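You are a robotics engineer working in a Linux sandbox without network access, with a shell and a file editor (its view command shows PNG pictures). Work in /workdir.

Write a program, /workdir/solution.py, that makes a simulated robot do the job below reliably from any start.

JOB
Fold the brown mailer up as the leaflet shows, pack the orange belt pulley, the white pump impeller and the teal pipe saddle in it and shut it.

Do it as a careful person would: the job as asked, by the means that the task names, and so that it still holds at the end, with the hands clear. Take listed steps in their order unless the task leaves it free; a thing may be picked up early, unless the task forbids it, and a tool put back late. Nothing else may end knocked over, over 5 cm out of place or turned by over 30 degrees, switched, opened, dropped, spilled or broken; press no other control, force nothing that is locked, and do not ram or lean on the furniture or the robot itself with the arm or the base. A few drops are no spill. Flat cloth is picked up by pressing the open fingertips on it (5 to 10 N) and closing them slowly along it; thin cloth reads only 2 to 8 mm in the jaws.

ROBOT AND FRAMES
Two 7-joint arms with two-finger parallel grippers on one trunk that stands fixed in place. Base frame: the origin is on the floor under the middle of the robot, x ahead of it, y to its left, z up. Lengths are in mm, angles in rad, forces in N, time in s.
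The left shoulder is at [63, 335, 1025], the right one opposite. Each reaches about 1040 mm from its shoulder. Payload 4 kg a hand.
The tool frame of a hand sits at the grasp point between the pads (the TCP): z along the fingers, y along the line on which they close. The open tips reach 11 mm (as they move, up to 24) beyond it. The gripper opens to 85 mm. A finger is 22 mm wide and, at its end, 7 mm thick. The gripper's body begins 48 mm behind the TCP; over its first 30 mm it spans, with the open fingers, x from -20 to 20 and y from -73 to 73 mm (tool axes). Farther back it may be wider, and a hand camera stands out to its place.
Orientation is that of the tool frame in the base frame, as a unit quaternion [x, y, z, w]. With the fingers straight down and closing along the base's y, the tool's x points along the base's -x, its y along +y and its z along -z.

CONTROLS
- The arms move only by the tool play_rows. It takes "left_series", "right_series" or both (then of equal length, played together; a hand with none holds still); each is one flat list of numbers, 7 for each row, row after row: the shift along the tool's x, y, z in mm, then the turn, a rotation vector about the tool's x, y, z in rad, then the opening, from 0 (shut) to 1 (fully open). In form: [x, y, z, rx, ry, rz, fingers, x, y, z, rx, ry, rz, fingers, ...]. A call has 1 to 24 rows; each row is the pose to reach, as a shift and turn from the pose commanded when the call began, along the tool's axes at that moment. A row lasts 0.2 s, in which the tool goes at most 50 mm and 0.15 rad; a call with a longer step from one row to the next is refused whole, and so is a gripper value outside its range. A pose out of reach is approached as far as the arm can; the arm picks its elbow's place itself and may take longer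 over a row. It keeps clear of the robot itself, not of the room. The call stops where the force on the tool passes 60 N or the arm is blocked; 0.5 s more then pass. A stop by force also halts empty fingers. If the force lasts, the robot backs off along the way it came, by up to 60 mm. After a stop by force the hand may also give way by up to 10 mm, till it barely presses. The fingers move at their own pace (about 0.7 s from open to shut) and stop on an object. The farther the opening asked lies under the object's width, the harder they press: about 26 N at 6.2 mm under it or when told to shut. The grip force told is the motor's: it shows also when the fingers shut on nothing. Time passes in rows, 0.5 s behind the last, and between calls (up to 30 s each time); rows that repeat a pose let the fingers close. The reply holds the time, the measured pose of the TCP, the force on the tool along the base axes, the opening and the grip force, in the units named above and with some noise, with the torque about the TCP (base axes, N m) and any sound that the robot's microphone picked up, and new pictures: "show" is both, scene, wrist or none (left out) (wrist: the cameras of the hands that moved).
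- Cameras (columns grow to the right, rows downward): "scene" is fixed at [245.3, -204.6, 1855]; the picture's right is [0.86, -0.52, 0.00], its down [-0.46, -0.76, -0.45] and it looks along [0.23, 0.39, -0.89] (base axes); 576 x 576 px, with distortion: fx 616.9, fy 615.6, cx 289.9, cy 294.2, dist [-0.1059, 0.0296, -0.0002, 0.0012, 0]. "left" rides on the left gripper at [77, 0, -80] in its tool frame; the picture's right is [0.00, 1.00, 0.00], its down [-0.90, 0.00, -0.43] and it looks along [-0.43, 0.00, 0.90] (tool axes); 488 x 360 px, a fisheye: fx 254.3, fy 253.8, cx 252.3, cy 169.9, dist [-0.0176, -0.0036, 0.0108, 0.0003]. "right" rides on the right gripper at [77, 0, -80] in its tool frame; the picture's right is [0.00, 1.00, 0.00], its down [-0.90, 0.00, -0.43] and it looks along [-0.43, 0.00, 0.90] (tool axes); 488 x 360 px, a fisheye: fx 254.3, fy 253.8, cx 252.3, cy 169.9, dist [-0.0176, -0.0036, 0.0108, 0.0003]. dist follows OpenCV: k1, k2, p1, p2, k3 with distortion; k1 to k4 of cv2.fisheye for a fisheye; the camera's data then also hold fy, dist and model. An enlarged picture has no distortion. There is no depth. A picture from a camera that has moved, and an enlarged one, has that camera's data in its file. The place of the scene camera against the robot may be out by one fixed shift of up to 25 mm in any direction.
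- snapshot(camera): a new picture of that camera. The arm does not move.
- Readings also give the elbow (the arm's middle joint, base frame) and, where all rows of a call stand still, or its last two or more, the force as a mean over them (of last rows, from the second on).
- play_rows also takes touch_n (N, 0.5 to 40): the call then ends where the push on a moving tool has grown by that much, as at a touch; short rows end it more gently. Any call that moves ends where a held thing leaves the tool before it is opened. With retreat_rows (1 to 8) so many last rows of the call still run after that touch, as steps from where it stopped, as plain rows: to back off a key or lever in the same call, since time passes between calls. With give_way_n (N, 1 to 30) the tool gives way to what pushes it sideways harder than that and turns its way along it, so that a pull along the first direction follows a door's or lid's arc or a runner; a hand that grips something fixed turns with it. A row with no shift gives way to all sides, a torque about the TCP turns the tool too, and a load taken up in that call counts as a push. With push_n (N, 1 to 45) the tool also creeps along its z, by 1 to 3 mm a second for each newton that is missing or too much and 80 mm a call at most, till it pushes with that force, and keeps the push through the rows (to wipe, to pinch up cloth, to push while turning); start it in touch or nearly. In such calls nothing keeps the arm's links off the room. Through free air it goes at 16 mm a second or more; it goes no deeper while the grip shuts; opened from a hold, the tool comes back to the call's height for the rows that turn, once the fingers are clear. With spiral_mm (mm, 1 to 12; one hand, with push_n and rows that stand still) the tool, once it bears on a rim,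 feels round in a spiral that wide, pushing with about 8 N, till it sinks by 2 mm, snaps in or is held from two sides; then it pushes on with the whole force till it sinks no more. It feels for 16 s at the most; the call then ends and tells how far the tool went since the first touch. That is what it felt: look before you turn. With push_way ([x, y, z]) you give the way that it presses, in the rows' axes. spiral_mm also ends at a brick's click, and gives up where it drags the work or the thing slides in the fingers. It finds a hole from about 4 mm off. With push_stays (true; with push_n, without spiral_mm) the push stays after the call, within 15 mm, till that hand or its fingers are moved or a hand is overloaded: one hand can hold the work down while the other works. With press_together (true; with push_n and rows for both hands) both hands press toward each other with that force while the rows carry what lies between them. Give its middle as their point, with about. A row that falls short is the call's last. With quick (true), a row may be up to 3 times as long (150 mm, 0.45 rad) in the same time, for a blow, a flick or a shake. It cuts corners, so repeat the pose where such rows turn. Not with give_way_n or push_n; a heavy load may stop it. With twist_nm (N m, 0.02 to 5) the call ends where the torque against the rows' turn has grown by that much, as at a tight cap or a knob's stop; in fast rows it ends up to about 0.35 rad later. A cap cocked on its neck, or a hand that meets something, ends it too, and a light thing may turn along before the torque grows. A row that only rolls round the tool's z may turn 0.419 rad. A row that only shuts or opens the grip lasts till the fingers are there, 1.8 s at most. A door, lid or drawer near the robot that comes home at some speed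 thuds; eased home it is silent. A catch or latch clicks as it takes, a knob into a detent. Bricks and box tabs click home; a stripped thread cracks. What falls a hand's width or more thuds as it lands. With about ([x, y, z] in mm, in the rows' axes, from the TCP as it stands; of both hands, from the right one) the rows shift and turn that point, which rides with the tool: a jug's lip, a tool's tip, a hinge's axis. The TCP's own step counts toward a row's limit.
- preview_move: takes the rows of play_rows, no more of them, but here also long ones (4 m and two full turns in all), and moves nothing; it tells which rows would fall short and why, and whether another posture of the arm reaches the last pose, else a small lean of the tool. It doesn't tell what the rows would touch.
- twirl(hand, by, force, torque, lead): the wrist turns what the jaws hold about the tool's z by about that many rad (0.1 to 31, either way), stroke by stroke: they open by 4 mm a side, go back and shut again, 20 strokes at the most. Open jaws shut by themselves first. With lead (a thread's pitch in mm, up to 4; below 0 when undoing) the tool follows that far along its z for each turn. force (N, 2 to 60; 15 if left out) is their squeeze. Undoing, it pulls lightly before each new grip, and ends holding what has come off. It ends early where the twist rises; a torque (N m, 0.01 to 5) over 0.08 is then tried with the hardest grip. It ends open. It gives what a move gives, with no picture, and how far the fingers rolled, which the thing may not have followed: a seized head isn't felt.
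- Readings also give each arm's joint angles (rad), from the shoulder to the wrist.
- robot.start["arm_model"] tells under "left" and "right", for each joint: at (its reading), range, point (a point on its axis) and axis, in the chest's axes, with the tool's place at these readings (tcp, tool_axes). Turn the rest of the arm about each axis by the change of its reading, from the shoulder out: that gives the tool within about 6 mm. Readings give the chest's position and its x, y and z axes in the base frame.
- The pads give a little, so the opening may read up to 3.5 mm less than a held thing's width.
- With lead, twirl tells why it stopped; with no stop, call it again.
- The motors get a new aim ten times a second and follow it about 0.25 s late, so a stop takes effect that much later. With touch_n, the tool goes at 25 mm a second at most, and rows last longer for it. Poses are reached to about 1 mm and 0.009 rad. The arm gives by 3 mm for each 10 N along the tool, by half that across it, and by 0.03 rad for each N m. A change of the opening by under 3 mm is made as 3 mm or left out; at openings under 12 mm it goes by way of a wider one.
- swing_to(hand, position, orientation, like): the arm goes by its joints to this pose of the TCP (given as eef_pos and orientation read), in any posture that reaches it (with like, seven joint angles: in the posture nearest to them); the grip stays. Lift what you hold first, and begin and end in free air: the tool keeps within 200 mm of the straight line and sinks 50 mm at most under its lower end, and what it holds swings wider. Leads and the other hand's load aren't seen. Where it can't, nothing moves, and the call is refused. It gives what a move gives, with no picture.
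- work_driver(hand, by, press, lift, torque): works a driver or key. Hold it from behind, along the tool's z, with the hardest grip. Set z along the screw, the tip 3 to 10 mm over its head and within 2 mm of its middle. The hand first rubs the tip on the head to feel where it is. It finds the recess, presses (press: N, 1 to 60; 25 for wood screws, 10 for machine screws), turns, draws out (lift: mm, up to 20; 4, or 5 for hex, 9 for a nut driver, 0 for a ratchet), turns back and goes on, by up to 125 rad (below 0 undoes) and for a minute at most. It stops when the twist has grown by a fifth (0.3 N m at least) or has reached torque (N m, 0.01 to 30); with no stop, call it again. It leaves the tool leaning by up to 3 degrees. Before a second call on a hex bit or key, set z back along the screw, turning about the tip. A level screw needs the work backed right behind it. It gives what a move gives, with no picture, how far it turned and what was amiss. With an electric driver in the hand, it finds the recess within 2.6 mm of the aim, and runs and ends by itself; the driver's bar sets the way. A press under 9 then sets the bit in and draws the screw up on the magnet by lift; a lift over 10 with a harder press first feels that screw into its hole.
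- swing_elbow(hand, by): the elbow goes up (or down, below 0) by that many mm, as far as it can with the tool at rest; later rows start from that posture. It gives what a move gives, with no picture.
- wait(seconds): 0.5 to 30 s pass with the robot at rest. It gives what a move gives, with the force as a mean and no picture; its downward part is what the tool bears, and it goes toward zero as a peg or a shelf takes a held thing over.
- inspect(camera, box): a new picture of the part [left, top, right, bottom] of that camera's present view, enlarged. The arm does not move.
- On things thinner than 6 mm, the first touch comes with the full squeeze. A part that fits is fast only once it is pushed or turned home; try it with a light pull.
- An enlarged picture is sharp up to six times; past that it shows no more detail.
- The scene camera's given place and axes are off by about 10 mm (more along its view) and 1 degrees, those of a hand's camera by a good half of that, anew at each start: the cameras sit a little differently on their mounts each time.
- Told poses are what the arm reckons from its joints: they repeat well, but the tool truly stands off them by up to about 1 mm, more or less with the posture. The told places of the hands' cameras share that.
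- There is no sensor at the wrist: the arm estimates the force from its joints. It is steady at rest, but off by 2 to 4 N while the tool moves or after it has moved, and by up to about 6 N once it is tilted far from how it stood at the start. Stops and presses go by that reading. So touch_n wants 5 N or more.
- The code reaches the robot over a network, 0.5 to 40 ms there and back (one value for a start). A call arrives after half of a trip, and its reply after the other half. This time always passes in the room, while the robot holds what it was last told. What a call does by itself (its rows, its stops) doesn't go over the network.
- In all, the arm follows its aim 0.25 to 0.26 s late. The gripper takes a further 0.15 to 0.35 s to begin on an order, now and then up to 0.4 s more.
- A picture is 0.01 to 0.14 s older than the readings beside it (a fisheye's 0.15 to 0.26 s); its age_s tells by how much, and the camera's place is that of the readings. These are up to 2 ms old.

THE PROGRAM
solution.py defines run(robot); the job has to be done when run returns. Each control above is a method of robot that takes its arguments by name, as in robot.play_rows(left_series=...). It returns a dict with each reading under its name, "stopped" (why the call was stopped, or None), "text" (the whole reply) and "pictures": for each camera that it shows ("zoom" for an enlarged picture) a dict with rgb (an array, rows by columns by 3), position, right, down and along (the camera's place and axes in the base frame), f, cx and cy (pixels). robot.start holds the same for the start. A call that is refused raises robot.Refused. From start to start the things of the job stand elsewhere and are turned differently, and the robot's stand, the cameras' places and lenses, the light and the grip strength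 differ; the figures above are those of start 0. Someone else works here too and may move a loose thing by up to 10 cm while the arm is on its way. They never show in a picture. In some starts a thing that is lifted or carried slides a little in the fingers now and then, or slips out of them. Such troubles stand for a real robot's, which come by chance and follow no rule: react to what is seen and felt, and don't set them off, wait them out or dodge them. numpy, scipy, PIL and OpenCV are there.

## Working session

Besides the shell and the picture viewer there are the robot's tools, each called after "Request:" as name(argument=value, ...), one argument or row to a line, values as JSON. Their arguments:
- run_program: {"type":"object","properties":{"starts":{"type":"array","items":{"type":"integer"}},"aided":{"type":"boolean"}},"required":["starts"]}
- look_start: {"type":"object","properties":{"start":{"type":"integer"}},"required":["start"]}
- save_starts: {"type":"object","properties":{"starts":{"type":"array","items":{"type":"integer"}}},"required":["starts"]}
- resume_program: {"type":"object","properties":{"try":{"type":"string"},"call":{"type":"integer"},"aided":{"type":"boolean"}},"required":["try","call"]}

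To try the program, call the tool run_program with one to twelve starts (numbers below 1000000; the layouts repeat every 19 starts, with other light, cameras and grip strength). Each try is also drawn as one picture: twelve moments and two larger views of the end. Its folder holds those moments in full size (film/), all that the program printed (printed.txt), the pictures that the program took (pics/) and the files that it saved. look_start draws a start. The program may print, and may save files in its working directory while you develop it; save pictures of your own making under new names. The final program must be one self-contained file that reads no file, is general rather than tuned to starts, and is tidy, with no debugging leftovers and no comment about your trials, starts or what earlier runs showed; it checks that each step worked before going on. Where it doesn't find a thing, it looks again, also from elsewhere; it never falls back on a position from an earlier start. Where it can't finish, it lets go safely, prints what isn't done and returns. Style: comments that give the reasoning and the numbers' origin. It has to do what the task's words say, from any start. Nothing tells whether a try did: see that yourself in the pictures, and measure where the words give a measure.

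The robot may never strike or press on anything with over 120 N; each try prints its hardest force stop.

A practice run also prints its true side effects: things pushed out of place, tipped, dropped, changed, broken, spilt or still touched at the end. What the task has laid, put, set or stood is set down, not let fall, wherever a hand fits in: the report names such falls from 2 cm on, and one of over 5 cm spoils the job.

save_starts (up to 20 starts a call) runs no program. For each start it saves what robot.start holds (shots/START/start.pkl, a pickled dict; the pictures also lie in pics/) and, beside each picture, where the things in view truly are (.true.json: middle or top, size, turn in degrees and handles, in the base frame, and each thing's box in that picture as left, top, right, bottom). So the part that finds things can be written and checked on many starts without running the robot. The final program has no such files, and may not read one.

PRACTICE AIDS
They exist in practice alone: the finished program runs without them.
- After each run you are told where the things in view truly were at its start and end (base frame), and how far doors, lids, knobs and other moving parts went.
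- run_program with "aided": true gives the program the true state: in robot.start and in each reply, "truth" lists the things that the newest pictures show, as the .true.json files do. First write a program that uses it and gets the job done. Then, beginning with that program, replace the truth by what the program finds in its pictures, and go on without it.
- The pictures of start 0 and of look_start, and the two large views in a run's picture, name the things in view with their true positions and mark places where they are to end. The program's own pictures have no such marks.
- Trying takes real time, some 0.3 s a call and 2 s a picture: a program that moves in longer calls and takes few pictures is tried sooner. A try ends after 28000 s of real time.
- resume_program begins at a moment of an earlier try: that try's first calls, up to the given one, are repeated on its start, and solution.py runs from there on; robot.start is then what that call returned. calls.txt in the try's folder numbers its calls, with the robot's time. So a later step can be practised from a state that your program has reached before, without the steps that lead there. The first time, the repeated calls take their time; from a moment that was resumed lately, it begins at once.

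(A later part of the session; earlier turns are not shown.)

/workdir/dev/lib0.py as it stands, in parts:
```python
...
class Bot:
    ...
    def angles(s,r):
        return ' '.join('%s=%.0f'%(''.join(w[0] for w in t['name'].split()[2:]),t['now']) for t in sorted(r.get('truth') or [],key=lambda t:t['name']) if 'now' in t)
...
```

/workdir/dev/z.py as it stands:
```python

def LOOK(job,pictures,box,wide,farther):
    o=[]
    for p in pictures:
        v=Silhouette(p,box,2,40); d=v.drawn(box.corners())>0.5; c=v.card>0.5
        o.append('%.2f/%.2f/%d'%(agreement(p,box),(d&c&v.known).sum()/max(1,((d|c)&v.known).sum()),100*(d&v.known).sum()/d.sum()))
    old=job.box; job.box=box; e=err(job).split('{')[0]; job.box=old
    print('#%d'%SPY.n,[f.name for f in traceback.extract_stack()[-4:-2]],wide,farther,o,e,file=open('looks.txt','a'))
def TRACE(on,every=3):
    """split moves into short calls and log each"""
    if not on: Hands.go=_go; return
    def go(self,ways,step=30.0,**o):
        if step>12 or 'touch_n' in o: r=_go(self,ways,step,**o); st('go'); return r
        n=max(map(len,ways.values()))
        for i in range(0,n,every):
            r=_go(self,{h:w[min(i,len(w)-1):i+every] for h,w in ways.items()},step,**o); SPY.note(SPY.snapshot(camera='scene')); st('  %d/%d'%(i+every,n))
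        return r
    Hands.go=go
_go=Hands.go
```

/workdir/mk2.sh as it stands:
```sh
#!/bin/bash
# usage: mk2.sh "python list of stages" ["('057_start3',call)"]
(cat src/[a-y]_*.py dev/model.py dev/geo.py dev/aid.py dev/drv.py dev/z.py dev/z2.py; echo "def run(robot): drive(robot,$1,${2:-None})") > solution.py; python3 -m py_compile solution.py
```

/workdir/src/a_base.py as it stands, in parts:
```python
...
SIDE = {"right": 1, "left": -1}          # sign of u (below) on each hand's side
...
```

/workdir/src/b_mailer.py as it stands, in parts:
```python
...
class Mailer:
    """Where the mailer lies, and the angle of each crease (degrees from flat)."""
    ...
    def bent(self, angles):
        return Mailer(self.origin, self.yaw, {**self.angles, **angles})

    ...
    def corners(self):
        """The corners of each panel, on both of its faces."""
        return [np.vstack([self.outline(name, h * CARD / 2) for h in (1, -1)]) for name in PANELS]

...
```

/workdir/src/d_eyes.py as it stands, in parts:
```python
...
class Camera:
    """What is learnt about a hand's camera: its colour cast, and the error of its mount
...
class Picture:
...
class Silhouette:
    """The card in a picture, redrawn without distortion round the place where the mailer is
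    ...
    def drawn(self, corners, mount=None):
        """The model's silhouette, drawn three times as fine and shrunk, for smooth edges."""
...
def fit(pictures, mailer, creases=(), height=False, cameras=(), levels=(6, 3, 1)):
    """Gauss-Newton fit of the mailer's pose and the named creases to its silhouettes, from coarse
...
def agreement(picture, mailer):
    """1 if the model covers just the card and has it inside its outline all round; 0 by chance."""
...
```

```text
truly, at the start (base frame, mm): brown mailer middle [430.0, 184.0, 741.0], turned -43.0 degrees; orange belt pulley middle [416.0, -165.0, 752.0], turned 5.0 degrees; brown mailer inside top [433.0, 187.0, 743.0], turned -43.0 degrees; white pump impeller middle [410.0, -95.0, 752.0], turned 5.0 degrees; teal pipe saddle middle [403.0, -26.0, 752.0], turned 5.0 degrees; grey order tray middle [410.0, -95.0, 744.0], turned 5.0 degrees; brown mailer back wall middle [488.0, 246.0, 741.0], turned to -0.0 degrees (shut 90.0, open 0.0); brown mailer lid middle [546.0, 307.0, 741.0], turned to -0.0 degrees (shut 90.0, open 0.0); brown mailer left back ear middle [409.0, 319.0, 741.0], turned to 0.0 degrees (shut 90.0, open 0.0); brown mailer right inner wall middle [573.0, 50.0, 741.0], turned to -0.0 degrees (shut 90.0, open 0.0); brown mailer left lid wing middle [471.0, 377.0, 741.0], turned to 0.0 degrees (shut 90.0, open 0.0); brown mailer right front ear middle [451.0, 49.0, 741.0], turned to -0.0 degrees (shut 90.0, open 0.0); brown mailer right wall top middle [547.0, 74.0, 741.0], turned to -0.0 degrees (shut 90.0, open 0.0); brown mailer right back ear middle [566.0, 171.0, 741.0], turned to 0.0 degrees (shut 90.0, open 0.0); brown mailer left outer wall middle [340.0, 267.0, 741.0], turned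 to -0.0 degrees (shut 90.0, open 0.0); brown mailer right lid wing middle [620.0, 237.0, 741.0], turned to 0.0 degrees (shut 90.0, open 0.0)
truly, at the end (base frame, mm): brown mailer middle [492.0, 148.0, 741.0], turned -92.0 degrees; orange belt pulley middle [506.0, 108.0, 751.0], turned 33.0 degrees; brown mailer inside top [496.0, 148.0, 743.0], turned -92.0 degrees; teal pipe saddle middle [469.0, 148.0, 751.0], turned 88.0 degrees; grey order tray middle [410.0, -95.0, 744.0], turned 5.0 degrees; brown mailer right wall top middle [489.0, 63.0, 809.0], turned to 91.3 degrees (shut 90.0, open 0.0); brown mailer left wall top middle [494.0, 234.0, 809.0], turned to 92.3 degrees (shut 90.0, open 0.0); blue cloth middle [663.0, 715.0, 763.0], its own corners [[587.0, 739.0, 741.0], [594.0, 626.0, 747.0], [741.0, 749.0, 741.0], [648.0, 777.0, 758.0]], 21% lying open; brown mailer right outer wall middle [489.0, 60.0, 776.0], turned to 89.6 degrees (shut 90.0, open 0.0); brown mailer right lid wing middle [491.0, 71.0, 783.0], turned to 89.1 degrees (shut 90.0, open 0.0); brown mailer left outer wall middle [494.0, 237.0, 776.0], turned to 89.6 degrees (shut 90.0, open 0.0); brown mailer right inner wall middle [489.0, 67.0, 776.0], turned to 88.1 degrees (shut 90.0, open 0.0); brown mailer left lid wing middle [496.0, 226.0, 783.0], turned to 89.1 degrees (shut 90.0, open 0.0); brown mailer left inner wall middle [494.0, 230.0, 776.0], turned to 87.1 degrees (shut 90.0, open 0.0)
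truly, parts that move: brown mailer back wall turns from 90 (shut) to 0 (open) degrees: -0 at the start, -0 to 153.9 on the way, 91.1 at the end; brown mailer lid turns from 90 (shut) to 0 (open) degrees: -0 at the start, -30.8 to 91 on the way, 90.9 at the end; brown mailer left back ear turns from 90 (shut) to 0 (open) degrees: 0 at the start, -49.5 to 152.9 on the way, 89.5 at the end; brown mailer right inner wall turns from 90 (shut) to 0 (open) degrees: -0 at the start, -0 to 109.5 on the way, 88.1 at the end; brown mailer left lid wing turns from 90 (shut) to 0 (open) degrees: 0 at the start, 0 to 151.5 on the way, 89.1 at the end; brown mailer right front ear turns from 90 (shut) to 0 (open) degrees: -0 at the start, -0 to 157.4 on the way, 89.4 at the end; brown mailer right wall top turns from 90 (shut) to 0 (open) degrees: -0 at the start, -0 to 98.6 on the way, 91.3 at the end; brown mailer right back ear turns from 90 (shut) to 0 (open) degrees: 0 at the start, -49.5 to 155.1 on the way, 89.5 at the end
The mailer is folded, packed and shut.

start 650053: the program ran to its end; ended at 840 s after 394 calls; force stops 0; side effects: none; picture: runs/109_start650053/film.png
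truly, at the start (base frame, mm): brown mailer middle [447.0, 65.0, 741.0], turned -102.0 degrees; orange belt pulley middle [626.0, -199.0, 752.0], turned 135.0 degrees; brown mailer inside top [451.0, 65.0, 743.0], turned -102.0 degrees; white pump impeller middle [576.0, -248.0, 752.0], turned 135.0 degrees; teal pipe saddle middle [526.0, -297.0, 752.0], turned 135.0 degrees; brown mailer left back ear middle [551.0, 154.0, 741.0], turned to 0.0 degrees (shut 90.0, open 0.0); brown mailer back wall middle [531.0, 48.0, 741.0], turned to -0.0 degrees (shut 90.0, open 0.0); brown mailer left outer wall middle [472.0, 185.0, 741.0], turned to -0.0 degrees (shut 90.0, open 0.0); brown mailer left lid wing middle [633.0, 131.0, 741.0], turned to 0.0 degrees (shut 90.0, open 0.0); brown mailer left wall top middle [479.0, 222.0, 741.0], turned to -0.0 degrees (shut 90.0, open 0.0); brown mailer lid middle [613.0, 31.0, 741.0], turned to -0.0 degrees (shut 90.0, open 0.0); grey order tray middle [576.0, -248.0, 744.0], turned 135.0 degrees; brown mailer left inner wall middle [487.0, 258.0, 741.0], turned to -0.0 degrees (shut 90.0, open 0.0); brown mailer left front ear middle [386.0, 188.0, 741.0], turned to -0.0 degrees (shut 90.0, open 0.0); brown mailer front wall middle [363.0, 83.0, 741.0], turned to 0.0 degrees (shut 90.0, open 0.0); brown mailer right inner wall middle [407.0, -127.0, 741.0], turned to -0.0 degrees (shut 90.0, open 0.0)
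truly, at the end (base frame, mm): brown mailer middle [480.0, 113.0, 741.0], turned -92.0 degrees; orange belt pulley middle [498.0, 76.0, 751.0], turned -168.0 degrees; brown mailer inside top [484.0, 112.0, 743.0], turned -92.0 degrees; teal pipe saddle middle [464.0, 110.0, 751.0], turned -91.0 degrees; grey order tray middle [576.0, -248.0, 744.0], turned 135.0 degrees; brown mailer right wall top middle [477.0, 27.0, 809.0], turned to 91.1 degrees (shut 90.0, open 0.0); brown mailer left wall top middle [482.0, 198.0, 809.0], turned to 92.8 degrees (shut 90.0, open 0.0); blue cloth middle [714.0, 565.0, 763.0], its own corners [[637.0, 588.0, 741.0], [644.0, 476.0, 747.0], [791.0, 599.0, 741.0], [698.0, 626.0, 758.0]], 21% lying open; brown mailer right outer wall middle [477.0, 24.0, 776.0], turned to 89.6 degrees (shut 90.0, open 0.0); brown mailer right lid wing middle [480.0, 35.0, 782.0], turned to 89.1 degrees (shut 90.0, open 0.0); brown mailer left outer wall middle [482.0, 201.0, 776.0], turned to 89.6 degrees (shut 90.0, open 0.0); brown mailer right inner wall middle [478.0, 31.0, 776.0], turned to 88.3 degrees (shut 90.0, open 0.0); brown mailer left lid wing middle [484.0, 189.0, 782.0], turned to 90.0 degrees (shut 90.0, open 0.0)
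truly, parts that move: brown mailer left back ear turns from 90 (shut) to 0 (open) degrees: 0 at the start, -44.1 to 155.1 on the way, 89.5 at the end; brown mailer back wall turns from 90 (shut) to 0 (open) degrees: -0 at the start, -0.1 to 152.6 on the way, 91.1 at the end; brown mailer left outer wall turns from 90 (shut) to 0 (open) degrees: -0 at the start, -0 to 90.3 on the way, 89.6 at the end; brown mailer left lid wing turns from 90 (shut) to 0 (open) degrees: 0 at the start, -5.5 to 154.3 on the way, 90 at the end; brown mailer left wall top turns from 90 (shut) to 0 (open) degrees: -0 at the start, -0 to 98.4 on the way, 92.8 at the end; brown mailer lid turns from 90 (shut) to 0 (open) degrees: -0 at the start, -28.2 to 91.5 on the way, 91.4 at the end; brown mailer left inner wall turns from 90 (shut) to 0 (open) degrees: -0 at the start, -0 to 110 on the way, 86.5 at the end; brown mailer left front ear turns from 90 (shut) to 0 (open) degrees: -0 at the start, -0 to 158.3 on the way, 89.4 at the end
The mailer is folded, packed and shut.

start 215776: the program ran to its end; ended at 858 s after 410 calls; force stops 0; side effects: none; picture: runs/109_start215776/film.png
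truly, at the start (base frame, mm): brown mailer middle [453.0, 98.0, 741.0], turned -48.0 degrees; orange belt pulley middle [599.0, -322.0, 752.0], turned 25.0 degrees; brown mailer inside top [456.0, 101.0, 743.0], turned -48.0 degrees; white pump impeller middle [570.0, -259.0, 752.0], turned 25.0 degrees; teal pipe saddle middle [541.0, -196.0, 752.0], turned 25.0 degrees; grey order tray middle [570.0, -259.0, 744.0], turned 25.0 degrees; brown mailer left outer wall middle [372.0, 190.0, 741.0], turned to -0.0 degrees (shut 90.0, open 0.0); brown mailer back wall middle [517.0, 155.0, 741.0], turned to -0.0 degrees (shut 90.0, open 0.0); brown mailer left back ear middle [444.0, 235.0, 741.0], turned to 0.0 degrees (shut 90.0, open 0.0); brown mailer left wall top middle [347.0, 218.0, 741.0], turned to -0.0 degrees (shut 90.0, open 0.0); brown mailer front wall middle [389.0, 42.0, 741.0], turned to 0.0 degrees (shut 90.0, open 0.0); brown mailer left front ear middle [319.0, 123.0, 741.0], turned to -0.0 degrees (shut 90.0, open 0.0); brown mailer right inner wall middle [583.0, -48.0, 741.0], turned to -0.0 degrees (shut 90.0, open 0.0); brown mailer left inner wall middle [323.0, 245.0, 741.0], turned to -0.0 degrees (shut 90.0, open 0.0); brown mailer lid middle [580.0, 211.0, 741.0], turned to -0.0 degrees (shut 90.0, open 0.0); brown mailer left lid wing middle [512.0, 287.0, 741.0], turned to 0.0 degrees (shut 90.0, open 0.0)
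truly, at the end (base frame, mm): brown mailer middle [481.0, 106.0, 741.0], turned -91.0 degrees; orange belt pulley middle [497.0, 65.0, 751.0], turned 78.0 degrees; brown mailer inside top [485.0, 106.0, 743.0], turned -91.0 degrees; teal pipe saddle middle [456.0, 106.0, 751.0], turned 88.0 degrees; grey order tray middle [570.0, -259.0, 744.0], turned 25.0 degrees; blue cloth middle [664.0, 565.0, 763.0], its own corners [[587.0, 589.0, 741.0], [594.0, 476.0, 747.0], [741.0, 599.0, 741.0], [648.0, 627.0, 758.0]], 21% lying open; brown mailer right wall top middle [479.0, 21.0, 809.0], turned to 90.8 degrees (shut 90.0, open 0.0); brown mailer left wall top middle [482.0, 191.0, 809.0], turned to 93.4 degrees (shut 90.0, open 0.0); brown mailer right outer wall middle [479.0, 18.0, 776.0], turned to 89.6 degrees (shut 90.0, open 0.0); brown mailer left outer wall middle [482.0, 195.0, 776.0], turned to 89.6 degrees (shut 90.0, open 0.0); brown mailer right lid wing middle [481.0, 29.0, 782.0], turned to 89.1 degrees (shut 90.0, open 0.0); brown mailer right inner wall middle [479.0, 25.0, 776.0], turned to 88.6 degrees (shut 90.0, open 0.0); brown mailer left lid wing middle [484.0, 183.0, 782.0], turned to 90.4 degrees (shut 90.0, open 0.0); brown mailer left inner wall middle [482.0, 188.0, 776.0], turned to 86.0 degrees (shut 90.0, open 0.0)
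truly, parts that move: brown mailer left outer wall turns from 90 (shut) to 0 (open) degrees: -0 at the start, -0 to 90.4 on the way, 89.6 at the end; brown mailer back wall turns from 90 (shut) to 0 (open) degrees: -0 at the start, -0 to 153.2 on the way, 91.1 at the end; brown mailer left back ear turns from 90 (shut) to 0 (open) degrees: 0 at the start, -46.8 to 158.7 on the way, 89.7 at the end; brown mailer left wall top turns from 90 (shut) to 0 (open) degrees: -0 at the start, -0 to 98.6 on the way, 93.4 at the end; brown mailer front wall turns from 90 (shut) to 0 (open) degrees: 0 at the start, -16.7 to 91.2 on the way, 89.3 at the end; brown mailer left front ear turns from 90 (shut) to 0 (open) degrees: -0 at the start, -0 to 155.3 on the way, 89.6 at the end; brown mailer right inner wall turns from 90 (shut) to 0 (open) degrees: -0 at the start, -0 to 109.8 on the way, 88.6 at the end; brown mailer left inner wall turns from 90 (shut) to 0 (open) degrees: -0 at the start, -0 to 109 on the way, 86 at the end
The mailer is folded, packed and shut.

start 782633: the program ran to its end; ended at 853 s after 395 calls; force stops 0; side effects: none; picture: runs/109_start782633/film.png
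truly, at the start (base frame, mm): brown mailer middle [456.0, 70.0, 741.0], turned -50.0 degrees; orange belt pulley middle [583.0, -349.0, 752.0], turned -7.0 degrees; brown mailer inside top [459.0, 73.0, 743.0], turned -50.0 degrees; white pump impeller middle [592.0, -279.0, 752.0], turned -7.0 degrees; teal pipe saddle middle [601.0, -211.0, 752.0], turned -7.0 degrees; brown mailer back wall middle [521.0, 125.0, 741.0], turned to -0.0 degrees (shut 90.0, open 0.0); grey order tray middle [592.0, -279.0, 744.0], turned -7.0 degrees; brown mailer lid middle [586.0, 179.0, 741.0], turned to -0.0 degrees (shut 90.0, open 0.0); brown mailer left back ear middle [451.0, 207.0, 741.0], turned to 0.0 degrees (shut 90.0, open 0.0); brown mailer left lid wing middle [519.0, 257.0, 741.0], turned to 0.0 degrees (shut 90.0, open 0.0); brown mailer right back ear middle [589.0, 42.0, 741.0], turned to 0.0 degrees (shut 90.0, open 0.0); brown mailer right lid wing middle [651.0, 101.0, 741.0], turned to 0.0 degrees (shut 90.0, open 0.0); brown mailer left outer wall middle [377.0, 164.0, 741.0], turned to -0.0 degrees (shut 90.0, open 0.0); brown mailer tuck flap middle [647.0, 231.0, 741.0], turned to -0.0 degrees (shut 90.0, open 0.0); brown mailer left wall top middle [353.0, 193.0, 741.0], turned to -0.0 degrees (shut 90.0, open 0.0); brown mailer right outer wall middle [535.0, -23.0, 741.0], turned to -0.0 degrees (shut 90.0, open 0.0)
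truly, at the end (base frame, mm): brown mailer middle [484.0, 108.0, 741.0], turned -91.0 degrees; orange belt pulley middle [496.0, 65.0, 751.0], turned 46.0 degrees; brown mailer inside top [488.0, 108.0, 743.0], turned -91.0 degrees; teal pipe saddle middle [459.0, 108.0, 751.0], turned 89.0 degrees; grey order tray middle [592.0, -279.0, 744.0], turned -7.0 degrees; brown mailer right wall top middle [482.0, 23.0, 809.0], turned to 91.2 degrees (shut 90.0, open 0.0); brown mailer left wall top middle [486.0, 193.0, 809.0], turned to 92.9 degrees (shut 90.0, open 0.0); blue cloth middle [714.0, 565.0, 763.0], its own corners [[637.0, 588.0, 741.0], [644.0, 476.0, 747.0], [791.0, 599.0, 741.0], [698.0, 626.0, 758.0]], 21% lying open; brown mailer right outer wall middle [482.0, 19.0, 776.0], turned to 89.6 degrees (shut 90.0, open 0.0); brown mailer left outer wall middle [486.0, 196.0, 776.0], turned to 89.6 degrees (shut 90.0, open 0.0); brown mailer right lid wing middle [484.0, 30.0, 782.0], turned to 89.1 degrees (shut 90.0, open 0.0); brown mailer right front ear middle [453.0, 23.0, 774.0], turned to 89.4 degrees (shut 90.0, open 0.0); brown mailer right inner wall middle [482.0, 27.0, 776.0], turned to 88.2 degrees (shut 90.0, open 0.0); brown mailer left lid wing middle [488.0, 185.0, 782.0], turned to 89.1 degrees (shut 90.0, open 0.0); brown mailer left inner wall middle [486.0, 189.0, 776.0], turned to 86.5 degrees (shut 90.0, open 0.0)
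truly, parts that move: brown mailer back wall turns from 90 (shut) to 0 (open) degrees: -0 at the start, -0 to 154 on the way, 91.1 at the end; brown mailer lid turns from 90 (shut) to 0 (open) degrees: -0 at the start, -30.5 to 91.5 on the way, 91.4 at the end; brown mailer left back ear turns from 90 (shut) to 0 (open) degrees: 0 at the start, -49.8 to 157.1 on the way, 89.5 at the end; brown mailer left lid wing turns from 90 (shut) to 0 (open) degrees: 0 at the start, 0 to 151.1 on the way, 89.1 at the end; brown mailer right back ear turns from 90 (shut) to 0 (open) degrees: 0 at the start, -49.8 to 157.8 on the way, 89.5 at the end; brown mailer right lid wing turns from 90 (shut) to 0 (open) degrees: 0 at the start, -10.4 to 152.7 on the way, 89.1 at the end; brown mailer left outer wall turns from 90 (shut) to 0 (open) degrees: -0 at the start, -0 to 90.4 on the way, 89.6 at the end; brown mailer tuck flap turns from 90 (shut) to 0 (open) degrees: -0 at the start, -1.9 to 123.8 on the way, 88.3 at the end
The mailer is folded, packed and shut.

start 10942: the program ran to its end; ended at 858 s after 395 calls; force stops 0; side effects: none; picture: runs/109_start10942/film.png
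truly, at the start (base frame, mm): brown mailer middle [423.0, 126.0, 741.0], turned -130.0 degrees; orange belt pulley middle [446.0, -186.0, 752.0], turned -90.0 degrees; brown mailer inside top [426.0, 124.0, 743.0], turned -130.0 degrees; white pump impeller middle [516.0, -186.0, 752.0], turned -90.0 degrees; teal pipe saddle middle [585.0, -185.0, 752.0], turned -90.0 degrees; grey order tray middle [516.0, -186.0, 744.0], turned -90.0 degrees; brown mailer left outer wall middle [501.0, 220.0, 741.0], turned to -0.0 degrees (shut 90.0, open 0.0); brown mailer left back ear middle [556.0, 155.0, 741.0], turned to 0.0 degrees (shut 90.0, open 0.0); brown mailer left wall top middle [525.0, 249.0, 741.0], turned to -0.0 degrees (shut 90.0, open 0.0); brown mailer right lid wing middle [487.0, -60.0, 741.0], turned to 0.0 degrees (shut 90.0, open 0.0); brown mailer left inner wall middle [548.0, 277.0, 741.0], turned to -0.0 degrees (shut 90.0, open 0.0); brown mailer back wall middle [489.0, 71.0, 741.0], turned to -0.0 degrees (shut 90.0, open 0.0); brown mailer left front ear middle [427.0, 263.0, 741.0], turned to -0.0 degrees (shut 90.0, open 0.0); brown mailer left lid wing middle [618.0, 96.0, 741.0], turned to 0.0 degrees (shut 90.0, open 0.0); brown mailer front wall middle [357.0, 181.0, 741.0], turned to 0.0 degrees (shut 90.0, open 0.0); brown mailer lid middle [553.0, 18.0, 741.0], turned to -0.0 degrees (shut 90.0, open 0.0)
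truly, at the end (base frame, mm): brown mailer middle [486.0, 111.0, 741.0], turned -91.0 degrees; orange belt pulley middle [502.0, 69.0, 751.0], turned -65.0 degrees; brown mailer inside top [490.0, 111.0, 743.0], turned -91.0 degrees; teal pipe saddle middle [458.0, 111.0, 751.0], turned 90.0 degrees; grey order tray middle [516.0, -186.0, 744.0], turned -90.0 degrees; blue cloth middle [613.0, 615.0, 763.0], its own corners [[537.0, 639.0, 741.0], [544.0, 526.0, 747.0], [691.0, 649.0, 741.0], [598.0, 677.0, 758.0]], 21% lying open; brown mailer right wall top middle [484.0, 26.0, 809.0], turned to 90.6 degrees (shut 90.0, open 0.0); brown mailer left wall top middle [488.0, 196.0, 809.0], turned to 93.3 degrees (shut 90.0, open 0.0); brown mailer right outer wall middle [484.0, 22.0, 776.0], turned to 89.6 degrees (shut 90.0, open 0.0); brown mailer left outer wall middle [488.0, 199.0, 776.0], turned to 89.6 degrees (shut 90.0, open 0.0); brown mailer right lid wing middle [487.0, 33.0, 782.0], turned to 89.1 degrees (shut 90.0, open 0.0); brown mailer left lid wing middle [490.0, 188.0, 782.0], turned to 89.1 degrees (shut 90.0, open 0.0); brown mailer right inner wall middle [485.0, 29.0, 776.0], turned to 88.8 degrees (shut 90.0, open 0.0); brown mailer left inner wall middle [488.0, 192.0, 776.0], turned to 86.0 degrees (shut 90.0, open 0.0)
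truly, parts that move: brown mailer left outer wall turns from 90 (shut) to 0 (open) degrees: -0 at the start, -0 to 90.4 on the way, 89.6 at the end; brown mailer left back ear turns from 90 (shut) to 0 (open) degrees: 0 at the start, -46.4 to 153.5 on the way, 89.5 at the end; brown mailer left wall top turns from 90 (shut) to 0 (open) degrees: -0 at the start, -0 to 98.6 on the way, 93.3 at the end; brown mailer right lid wing turns from 90 (shut) to 0 (open) degrees: 0 at the start, -10.4 to 150.6 on the way, 89.1 at the end; brown mailer left inner wall turns from 90 (shut) to 0 (open) degrees: -0 at the start, -0 to 102.6 on the way, 86 at the end; brown mailer back wall turns from 90 (shut) to 0 (open) degrees: -0 at the start, -0 to 153.1 on the way, 91.1 at the end; brown mailer left front ear turns from 90 (shut) to 0 (open) degrees: -0 at the start, -0 to 158.3 on the way, 89.4 at the end; brown mailer left lid wing turns from 90 (shut) to 0 (open) degrees: 0 at the start, 0 to 151.2 on the way, 89.1 at the end
The mailer is folded, packed and shut.

start 907417: the program ran to its end; ended at 848 s after 394 calls; force stops 0; side effects: none; picture: runs/109_start907417/film.png
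truly, at the start (base frame, mm): brown mailer middle [479.0, 160.0, 741.0], turned -87.0 degrees; orange belt pulley middle [561.0, -141.0, 752.0], turned -89.0 degrees; brown mailer inside top [483.0, 160.0, 743.0], turned -87.0 degrees; white pump impeller middle [631.0, -139.0, 752.0], turned -89.0 degrees; teal pipe saddle middle [701.0, -137.0, 752.0], turned -89.0 degrees; grey order tray middle [631.0, -139.0, 744.0], turned -89.0 degrees; brown mailer right inner wall middle [491.0, -36.0, 741.0], turned to -0.0 degrees (shut 90.0, open 0.0); brown mailer right wall top middle [488.0, 0.0, 741.0], turned to -0.0 degrees (shut 90.0, open 0.0); brown mailer front wall middle [394.0, 155.0, 741.0], turned to 0.0 degrees (shut 90.0, open 0.0); brown mailer left front ear middle [389.0, 262.0, 741.0], turned to -0.0 degrees (shut 90.0, open 0.0); brown mailer left outer wall middle [472.0, 282.0, 741.0], turned to -0.0 degrees (shut 90.0, open 0.0); brown mailer right outer wall middle [486.0, 38.0, 741.0], turned to -0.0 degrees (shut 90.0, open 0.0); brown mailer right front ear middle [401.0, 48.0, 741.0], turned to -0.0 degrees (shut 90.0, open 0.0); brown mailer back wall middle [564.0, 165.0, 741.0], turned to -0.0 degrees (shut 90.0, open 0.0); brown mailer left wall top middle [469.0, 320.0, 741.0], turned to -0.0 degrees (shut 90.0, open 0.0); brown mailer left back ear middle [556.0, 272.0, 741.0], turned to 0.0 degrees (shut 90.0, open 0.0)
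truly, at the end (base frame, mm): brown mailer middle [481.0, 105.0, 741.0], turned -91.0 degrees; orange belt pulley middle [496.0, 63.0, 751.0], turned -65.0 degrees; brown mailer inside top [485.0, 105.0, 743.0], turned -91.0 degrees; teal pipe saddle middle [458.0, 104.0, 751.0], turned 91.0 degrees; grey order tray middle [631.0, -139.0, 744.0], turned -89.0 degrees; brown mailer right wall top middle [480.0, 20.0, 809.0], turned to 91.5 degrees (shut 90.0, open 0.0); brown mailer left wall top middle [482.0, 191.0, 809.0], turned to 93.4 degrees (shut 90.0, open 0.0); blue cloth middle [714.0, 615.0, 763.0], its own corners [[637.0, 638.0, 741.0], [644.0, 526.0, 747.0], [791.0, 649.0, 741.0], [698.0, 676.0, 758.0]], 21% lying open; brown mailer right outer wall middle [480.0, 17.0, 776.0], turned to 89.6 degrees (shut 90.0, open 0.0); brown mailer left outer wall middle [482.0, 194.0, 776.0], turned to 89.6 degrees (shut 90.0, open 0.0); brown mailer right lid wing middle [482.0, 28.0, 784.0], turned to 89.1 degrees (shut 90.0, open 0.0); brown mailer left lid wing middle [483.0, 182.0, 784.0], turned to 90.0 degrees (shut 90.0, open 0.0); brown mailer right inner wall middle [480.0, 24.0, 776.0], turned to 87.9 degrees (shut 90.0, open 0.0); brown mailer left inner wall middle [482.0, 187.0, 776.0], turned to 86.0 degrees (shut 90.0, open 0.0)
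truly, parts that move: brown mailer right inner wall turns from 90 (shut) to 0 (open) degrees: -0 at the start, -0 to 99.4 on the way, 87.9 at the end; brown mailer right wall top turns from 90 (shut) to 0 (open) degrees: -0 at the start, -0 to 97.6 on the way, 91.5 at the end; brown mailer front wall turns from 90 (shut) to 0 (open) degrees: 0 at the start, -16.6 to 90.8 on the way, 89.2 at the end; brown mailer left front ear turns from 90 (shut) to 0 (open) degrees: -0 at the start, -0 to 157.3 on the way, 89.7 at the end; brown mailer left outer wall turns from 90 (shut) to 0 (open) degrees: -0 at the start, -0 to 90.3 on the way, 89.6 at the end; brown mailer right outer wall turns from 90 (shut) to 0 (open) degrees: -0 at the start, -0.2 to 90.4 on the way, 89.6 at the end; brown mailer right front ear turns from 90 (shut) to 0 (open) degrees: -0 at the start, -0 to 154.7 on the way, 89.4 at the end; brown mailer back wall turns from 90 (shut) to 0 (open) degrees: -0 at the start, -0 to 154.7 on the way, 91.1 at the end
The mailer is folded, packed and shut.

start 419865: the program ran to its end; ended at 874 s after 395 calls; force stops 0; side effects: none; picture: runs/109_start419865/film.png
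truly, at the start (base frame, mm): brown mailer middle [453.0, 190.0, 741.0], turned -115.0 degrees; orange belt pulley middle [531.0, -239.0, 752.0], turned 4.0 degrees; brown mailer inside top [457.0, 188.0, 743.0], turned -115.0 degrees; white pump impeller middle [526.0, -169.0, 752.0], turned 4.0 degrees; teal pipe saddle middle [522.0, -100.0, 752.0], turned 4.0 degrees; grey order tray middle [526.0, -169.0, 744.0], turned 4.0 degrees; brown mailer right lid wing middle [563.0, 26.0, 741.0], turned to 0.0 degrees (shut 90.0, open 0.0); brown mailer right back ear middle [483.0, 57.0, 741.0], turned to 0.0 degrees (shut 90.0, open 0.0); brown mailer left outer wall middle [505.0, 301.0, 741.0], turned to -0.0 degrees (shut 90.0, open 0.0); brown mailer right inner wall middle [370.0, 12.0, 741.0], turned to -0.0 degrees (shut 90.0, open 0.0); brown mailer left back ear middle [575.0, 252.0, 741.0], turned to 0.0 degrees (shut 90.0, open 0.0); brown mailer left wall top middle [521.0, 335.0, 741.0], turned to -0.0 degrees (shut 90.0, open 0.0); brown mailer left front ear middle [423.0, 323.0, 741.0], turned to -0.0 degrees (shut 90.0, open 0.0); brown mailer back wall middle [531.0, 154.0, 741.0], turned to -0.0 degrees (shut 90.0, open 0.0); brown mailer front wall middle [376.0, 226.0, 741.0], turned to 0.0 degrees (shut 90.0, open 0.0); brown mailer right wall top middle [385.0, 45.0, 741.0], turned to -0.0 degrees (shut 90.0, open 0.0)
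truly, at the end (base frame, mm): brown mailer middle [483.0, 119.0, 741.0], turned -91.0 degrees; orange belt pulley middle [497.0, 78.0, 751.0], turned 61.0 degrees; brown mailer inside top [487.0, 119.0, 743.0], turned -91.0 degrees; teal pipe saddle middle [466.0, 120.0, 751.0], turned -91.0 degrees; grey order tray middle [526.0, -169.0, 744.0], turned 4.0 degrees; brown mailer left wall top middle [484.0, 204.0, 809.0], turned to 92.6 degrees (shut 90.0, open 0.0); brown mailer right wall top middle [482.0, 34.0, 809.0], turned to 92.4 degrees (shut 90.0, open 0.0); brown mailer left outer wall middle [484.0, 208.0, 776.0], turned to 89.6 degrees (shut 90.0, open 0.0); brown mailer right outer wall middle [482.0, 30.0, 776.0], turned to 89.6 degrees (shut 90.0, open 0.0); brown mailer left lid wing middle [486.0, 196.0, 783.0], turned to 89.1 degrees (shut 90.0, open 0.0); brown mailer left inner wall middle [484.0, 200.0, 776.0], turned to 86.8 degrees (shut 90.0, open 0.0); brown mailer right lid wing middle [484.0, 42.0, 783.0], turned to 89.4 degrees (shut 90.0, open 0.0); brown mailer right front ear middle [453.0, 34.0, 774.0], turned to 89.4 degrees (shut 90.0, open 0.0); brown mailer right inner wall middle [482.0, 38.0, 776.0], turned to 86.9 degrees (shut 90.0, open 0.0); blue cloth middle [713.0, 665.0, 763.0], its own corners [[637.0, 689.0, 741.0], [644.0, 576.0, 747.0], [791.0, 699.0, 741.0], [698.0, 727.0, 758.0]], 21% lying open
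truly, parts that move: brown mailer right lid wing turns from 90 (shut) to 0 (open) degrees: 0 at the start, -10.9 to 153.8 on the way, 89.4 at the end; brown mailer right back ear turns from 90 (shut) to 0 (open) degrees: 0 at the start, -50 to 158.3 on the way, 89.4 at the end; brown mailer left outer wall turns from 90 (shut) to 0 (open) degrees: -0 at the start, -0 to 90.4 on the way, 89.6 at the end; brown mailer right inner wall turns from 90 (shut) to 0 (open) degrees: -0 at the start, -0 to 109.3 on the way, 86.9 at the end; brown mailer left back ear turns from 90 (shut) to 0 (open) degrees: 0 at the start, -50 to 153.6 on the way, 89.5 at the end; brown mailer left wall top turns from 90 (shut) to 0 (open) degrees: -0 at the start, -0 to 98.9 on the way, 92.6 at the end; brown mailer left front ear turns from 90 (shut) to 0 (open) degrees: -0 at the start, -0 to 158.2 on the way, 89.4 at the end; brown mailer back wall turns from 90 (shut) to 0 (open) degrees: -0 at the start, -0.2 to 154.1 on the way, 91.1 at the end
The mailer is folded, packed and shut.
```

```bash
cd /workdir; d=runs/109_start906750; ls $d/pics | grep png | tr '\n' ' '; grep -n snapshot $d/calls.txt | cut -c1-60 | sed -n '18,32p'; cat cat.py
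```

```text
000_left.png 000_right.png 000_scene.png 008_right.png 010_left.png 018_right.png 023_right.png 028_right.png 036_left.png 041_left.png 046_left.png 065_right.png 067_left.png 074_right.png 076_left.png 092_left.png 113_left.png 128_left.png 144_left.png 161_right.png 176_right.png 189_right.png 215_right.png 228_left.png 259_right.png 265_right.png 273_right.png 276_right.png 289_right.png 292_right.png 297_right.png 303_right.png 308_right.png 316_right.png 319_right.png 332_right.png 335_right.png 340_right.png 346_right.png 351_right.png 359_right.png 362_right.png 375_right.png 378_right.png 383_right.png 388_right.png 394_right.png 402_right.png 405_right.png 418_right.png 421_right.png 426_right.png 431_right.png 436_right.png 445_right.png 448_right.png 460_right.png 463_right.png 469_right.png 474_right.png 479_right.png 487_right.png 490_right.png 503_right.png 506_right.png 143:143 342.9 s snapshot
154:154 370.5 s snapshot
178:178 421.2 s snapshot
190:190 443.1 s snapshot
219:219 503.8 s snapshot
224:224 509.9 s snapshot
232:232 523.3 s snapshot
235:235 527.2 s snapshot
247:247 552.6 s snapshot
250:250 555.5 s snapshot
255:255 563.5 s snapshot
260:260 569.5 s snapshot
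265:265 575.7 s snapshot
273:273 589.4 s snapshot
276:276 593.6 s snapshot
import sys,glob,cv2,numpy as np
# usage: cat.py run pattern cols size
run=sys.argv[1]
if run=='-': run=sorted(glob.glob('runs/*'))[-1]
elif not run.startswith('runs'): run=glob.glob('runs/%03d_*'%int(run))[0]
fs=sorted(sum([glob.glob(f'{run}/pics/{p}.png') for p in sys.argv[2].split(',')],[]))
cols=int(sys.argv[3]); w=int(sys.argv[4])
ims=[]
for f in fs:
    im=cv2.imread(f); im=(255*(im/255.)**0.75).astype(np.uint8); im=cv2.resize(im,(w,int(w*im.shape[0]/im.shape[1])),interpolation=cv2.INTER_AREA if w<im.shape[1] else cv2.INTER_CUBIC); cv2.putText(im,f.split('/')[-1][:-4],(5,15),0,0.5,(0,255,255),1); ims.append(im)
h=max(i.shape[0] for i in ims); ims=[cv2.copyMakeBorder(i,0,h-i.shape[0],0,0,0) for i in ims]
while len(ims)%cols: ims.append(ims[0]*0)
cv2.imwrite('pics/v.png',np.vstack([np.hstack(ims[i:i+cols]) for i in range(0,len(ims),cols)])); print(len(fs))
```

```bash
cd /workdir && python3 cat.py runs/109_start906750 215_right,228_left,273_right,276_right,289_right,292_right 3 560
```

```text
6
```

View /workdir/pics/v.png

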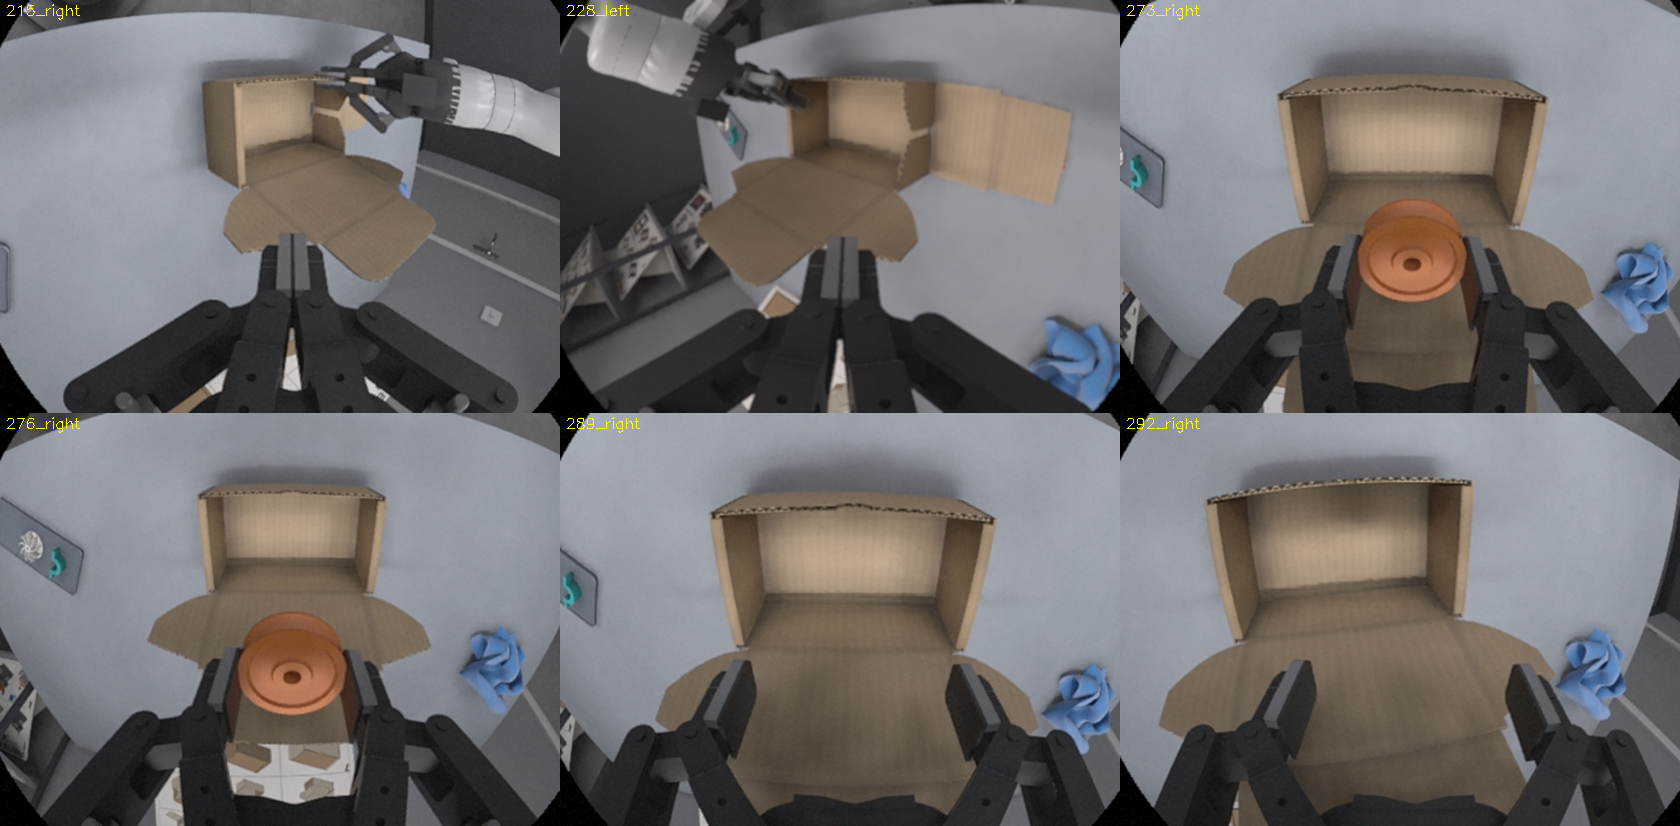

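```bash
cd /workdir && ./mk2.sh "ALL[:ALL.index(P1)+1]"
```

```text
(no output)
```

Request:
run_program(
  starts=[906750],
  aided=true,
)

```text
start 906750: the program ran to its end; ended at 542 s after 242 calls; force stops 0; side effects: none; picture: runs/110_start906750/film.png
truly, at the start (base frame, mm): brown mailer middle [502.0, 78.0, 741.0], turned -108.0 degrees; orange belt pulley middle [444.0, -357.0, 752.0], turned -32.0 degrees; brown mailer inside top [506.0, 76.0, 743.0], turned -108.0 degrees; white pump impeller middle [481.0, -298.0, 752.0], turned -32.0 degrees; teal pipe saddle middle [518.0, -239.0, 752.0], turned -32.0 degrees; grey order tray middle [481.0, -298.0, 744.0], turned -32.0 degrees; brown mailer front wall middle [421.0, 103.0, 741.0], turned to 0.0 degrees (shut 90.0, open 0.0); brown mailer left front ear middle [454.0, 206.0, 741.0], turned to -0.0 degrees (shut 90.0, open 0.0); brown mailer left outer wall middle [539.0, 194.0, 741.0], turned to -0.0 degrees (shut 90.0, open 0.0); brown mailer right front ear middle [389.0, 0.0, 741.0], turned to -0.0 degrees (shut 90.0, open 0.0); brown mailer back wall middle [583.0, 52.0, 741.0], turned to -0.0 degrees (shut 90.0, open 0.0); brown mailer right outer wall middle [465.0, -39.0, 741.0], turned to -0.0 degrees (shut 90.0, open 0.0); brown mailer left wall top middle [550.0, 230.0, 741.0], turned to -0.0 degrees (shut 90.0, open 0.0); brown mailer left back ear middle [614.0, 155.0, 741.0], turned to 0.0 degrees (shut 90.0, open 0.0); brown mailer left inner wall middle [561.0, 265.0, 741.0], turned to -0.0 degrees (shut 90.0, open 0.0); brown mailer right wall top middle [454.0, -75.0, 741.0], turned to -0.0 degrees (shut 90.0, open 0.0)
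truly, at the end (base frame, mm): brown mailer middle [480.0, 120.0, 741.0], turned -89.0 degrees; orange belt pulley middle [496.0, 80.0, 751.0], turned 28.0 degrees; brown mailer inside top [484.0, 120.0, 743.0], turned -89.0 degrees; white pump impeller middle [481.0, -298.0, 752.0], turned -32.0 degrees; teal pipe saddle middle [518.0, -239.0, 752.0], turned -32.0 degrees; brown mailer tuck flap middle [561.0, 121.0, 937.0], turned to -1.0 degrees (shut 90.0, open 0.0); brown mailer lid middle [543.0, 121.0, 858.0], turned to -11.4 degrees (shut 90.0, open 0.0); brown mailer left lid wing middle [541.0, 223.0, 858.0], turned to 1.1 degrees (shut 90.0, open 0.0); brown mailer left wall top middle [479.0, 205.0, 809.0], turned to 94.8 degrees (shut 90.0, open 0.0); brown mailer right lid wing middle [544.0, 19.0, 858.0], turned to 0.5 degrees (shut 90.0, open 0.0); brown mailer back wall middle [532.0, 121.0, 776.0], turned to 89.1 degrees (shut 90.0, open 0.0); brown mailer right wall top middle [481.0, 35.0, 809.0], turned to 92.3 degrees (shut 90.0, open 0.0); brown mailer left inner wall middle [479.0, 201.0, 776.0], turned to 84.6 degrees (shut 90.0, open 0.0); brown mailer left back ear middle [508.0, 205.0, 774.0], turned to 89.4 degrees (shut 90.0, open 0.0); brown mailer left outer wall middle [479.0, 209.0, 776.0], turned to 89.6 degrees (shut 90.0, open 0.0); brown mailer front wall middle [428.0, 119.0, 775.0], turned to 89.3 degrees (shut 90.0, open 0.0)
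truly, parts that move: brown mailer front wall turns from 90 (shut) to 0 (open) degrees: 0 at the start, -16.2 to 90.8 on the way, 89.3 at the end; brown mailer left front ear turns from 90 (shut) to 0 (open) degrees: -0 at the start, -0 to 155.1 on the way, 89.4 at the end; brown mailer left outer wall turns from 90 (shut) to 0 (open) degrees: -0 at the start, -0 to 90.3 on the way, 89.6 at the end; brown mailer right front ear turns from 90 (shut) to 0 (open) degrees: -0 at the start, -0 to 157.2 on the way, 89.4 at the end; brown mailer back wall turns from 90 (shut) to 0 (open) degrees: -0 at the start, -0.1 to 153.5 on the way, 89.1 at the end; brown mailer right outer wall turns from 90 (shut) to 0 (open) degrees: -0 at the start, -0.2 to 90.4 on the way, 89.6 at the end; brown mailer left wall top turns from 90 (shut) to 0 (open) degrees: -0 at the start, -0 to 98 on the way, 94.8 at the end; brown mailer left back ear turns from 90 (shut) to 0 (open) degrees: 0 at the start, -47.8 to 157 on the way, 89.4 at the end
```

```bash
cd /workdir && cut -c1-130 runs/110*/looks.txt | head -30; grep -E "peek|== make_room_for_packing|== take_side" runs/110*/log.txt | cut -c1-260 | tail -4
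```

```text
#52 ['take_front_wall', 'bring_to_edge'] False 0 ['0.92/0.97/84', '0.97/0.97/85'] err [-1.2, 0.2, -0.2] -0.4 
#60 ['take_front_wall', 'bring_to_edge'] False 0 ['0.94/0.97/83', '0.94/0.96/86'] err [-1.6, 0.5, -0.2] -0.7 
#73 ['take_front_wall', 'raise_front_wall'] False 0 ['0.96/0.98/76'] err [-0.0, -0.5, -0.2] -0.9 
#89 ['overbend_back_wall', 'peek'] False 0 ['0.98/0.98/94'] err [1.4, 1.8, -0.2] -0.7 
#102 ['fold_ears', 'peek'] False 0 ['0.97/0.97/96'] err [0.7, 2.5, -0.2] -0.3 
#115 ['fold_ears', 'until_folded'] False 0 ['0.97/0.97/96'] err [0.6, 2.5, -0.2] -0.7 
#130 ['fold_ears', 'peek'] False 0 ['0.97/0.97/97'] err [-0.2, 1.3, -0.2] -1.3 
#143 ['fold_ears', 'until_folded'] False 0 ['0.98/0.98/97'] err [-0.2, 1.0, -0.2] -1.1 
#154 ['curl_side', 'peek'] False 0 ['0.98/0.98/89'] err [-1.3, -0.3, -0.2] -0.7 
#178 ['take_side', 'peek'] False 0 ['0.97/0.98/86'] err [-2.6, 1.7, -0.2] -0.4 
#190 ['curl_side', 'peek'] False 0 ['0.91/0.97/94'] err [0.9, -0.3, -0.2] -0.3 
#232 ['pack', 'put'] False 0 ['0.95/0.95/32'] err [-0.7, 2.7, -0.2] -1.4 
#239 ['pack', 'contents'] False 0 ['0.88/0.97/39'] err [-1.0, 2.0, -0.2] -1.4 
#154 peek err [-1.3, -0.3, -0.2] -0.7 {'back': -3, 'right front ear': 11, 'left front ear': 6} | front=89 back=87 lid=-12 tuck~-2 rfe=80 rbe~88 lfe=85 lbe=91 | [453, 157, 742] -91 0 | R[158,8,219] d[1,0,-1] f[3,-3,-4] g0 L[-49,-53,43] d[0,0,2] f[0,2,1] g3 | hh
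#181 == take_side right 13s err [-0.6, 1.7, -0.2] -0.4 {'left front ear': 6} | front=90 back=88 lid~-11 tuck~-2 rfe=90 rbe=90 ro=90 rt=94 ri=86 lfe=85 lbe=91 | [453, 159, 742] -91 0 | R[85,-14,47] d[1,0,1] f[5,-3,-1] g10 L[-48,-52,43] d[-1,1,2] f[-3,1,-1] g3 |
#190 peek err [0.9, -0.3, -0.2] -0.3 {'lid': 4, 'left front ear': 6} | front=90 back=89 lid=-11 tuck~-2 rfe=90 rbe=90 ro=90 rt=94 ri=86 lfe=85 lbe~91 | [455, 160, 742] -92 0 | R[85,-15,46] d[0,0,1] f[2,-3,0] g10 L[-157,7,220] d[0,-1,1] f[-2,2,0] g0 | hh202 q0.
#214 == make_room_for_packing 6s err [0.0, 0.0, -0.2] -1.0 {} | front~89 back~89 lid~-11 rfe=89 rbe=89 ro=90 rt=92 ri=87 lfe~90 lbe~90 lo~90 lt=95 li~85 | [480, 120, 741] -89 0 | R[381,-18,290] d[1,-2,0] f[2,-2,-1] g30 L[-420,-18,290] d[0,0,0] f[0,2,0] g0 | hh
```

```bash
cd /workdir && cat > dev/t110.py <<'EOF'
import pickle,sys,glob,json
exec(''.join(l for f in sorted(glob.glob('/workdir/src/[a-e]_*.py')) for l in open(f)))
np.set_printoptions(precision=1,suppress=True)
P=pickle.load(open('/workdir/runs/110_start906750/pics.pkl','rb'))
cams={h:Camera() for h in SIDE}
for p in P:
    c=cams[p['hand']]; c.mount=p['mount']
    if c.cast is None: Picture(p['shot'],c,p['balls'])
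p=[p for p in P if p['n']==232][0]; box=Mailer(*p['box']); print({k:round(v,1) for k,v in box.angles.items()})
def load(n):
    f='/workdir/runs/109_start906750/pics/%03d_right'%n; j=json.load(open(f+'.json'))
    s=dict(p['shot']); s.update({k:np.array(j[k]) for k in ('position','right','down','along')}); s['rgb']=cv2.imread(f+'.png')[...,::-1]
    return Picture(s,cams['right'],p['balls']+np.r_[s['position']-p['shot']['position'],0])
ims=[]
for n in (273,276,316):
  pic=load(n)
  for lid in (box.angles['lid'],-6,-3,-16):
    b0=box.bent({'lid':lid}); o=[]
    for cr in ([],['lid'],['lid','left wing','right wing']):
        b=fit([pic],b0,cr); o.append('%.2f %s %s'%(agreement(pic,b),b.origin[:2],np.array([b.angles[c] for c in cr])))
        if n==273 and lid==-6:
            v=Silhouette(pic,b,1,20); d=v.drawn(b.corners()); ims.append(cv2.resize(np.uint8(np.dstack([v.known*.3,v.card*v.known,d*v.known])*255),(640,560)))
    print(n,round(lid),o)
cv2.imwrite('/workdir/pics/v.png',np.hstack(ims))
EOF
python3 dev/t110.py
```

```text
{'front': 90, 'back': 89, 'lid': np.float64(-7.8), 'tuck': 0.0, 'right front ear': np.float64(91.0), 'right back ear': np.float64(91.0), 'right wing': 0.0, 'right outer': 90, 'right top': 93, 'right inner': 87, 'left front ear': np.float64(91.0), 'left back ear': np.float64(91.0), 'left wing': 0.0, 'left outer': 90, 'left top': 93, 'left inner': 87}
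273 -8 ['0.81 [484.2 121. ] []', '0.97 [482.6 120.9] [-16.6]', '0.98 [482.2 121.1] [ -4.3 -12.   -7.8]']
273 -6 ['0.74 [484.3 120.9] []', '0.97 [482.7 120.9] [-16.2]', '0.98 [482.2 121.1] [ -4.3 -12.1  -7.6]']
273 -3 ['0.65 [484.7 120.9] []', '0.97 [482.6 120.9] [-16.5]', '0.98 [482.2 121.1] [ -4.2 -12.2  -7.6]']
273 -16 ['0.97 [482.7 120.9] []', '0.97 [482.6 120.9] [-16.5]', '0.98 [482.2 121.1] [ -4.4 -11.8  -7.8]']
276 -8 ['0.80 [486.8 121.3] []', '0.87 [482.6 121.3] [-16.5]', '0.86 [482.4 121.4] [-16.7  -2.9   1.9]']
276 -6 ['0.67 [488.  121.2] []', '0.87 [482.7 121.3] [-16.4]', '0.89 [482.4 121.4] [-16.2  -2.9   0.9]']
276 -3 ['0.61 [490.  121.1] []', '0.87 [482.7 121.3] [-16.3]', '0.85 [482.4 121.5] [-16.8  -4.2   3.6]']
276 -16 ['0.88 [482.6 121.3] []', '0.87 [482.6 121.3] [-16.4]', '0.87 [482.5 121.5] [-16.5  -5.3   4.9]']
316 -8 ['0.80 [484.4 121.1] []', '0.97 [482.9 121. ] [-16.3]', '0.98 [482.5 121.2] [ -4.5 -11.5  -7.7]']
316 -6 ['0.74 [484.6 121.1] []', '0.97 [483.  121.1] [-16.1]', '0.98 [482.5 121.2] [ -4.2 -11.8  -8. ]']
316 -3 ['0.64 [484.9 121.1] []', '0.97 [482.9 121. ] [-16.3]', '0.98 [482.5 121.2] [ -4.7 -11.6  -7.6]']
316 -16 ['0.97 [483. 121.] []', '0.97 [482.9 121. ] [-16.3]', '0.98 [482.5 121.2] [ -4.4 -11.8  -7.7]']
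```

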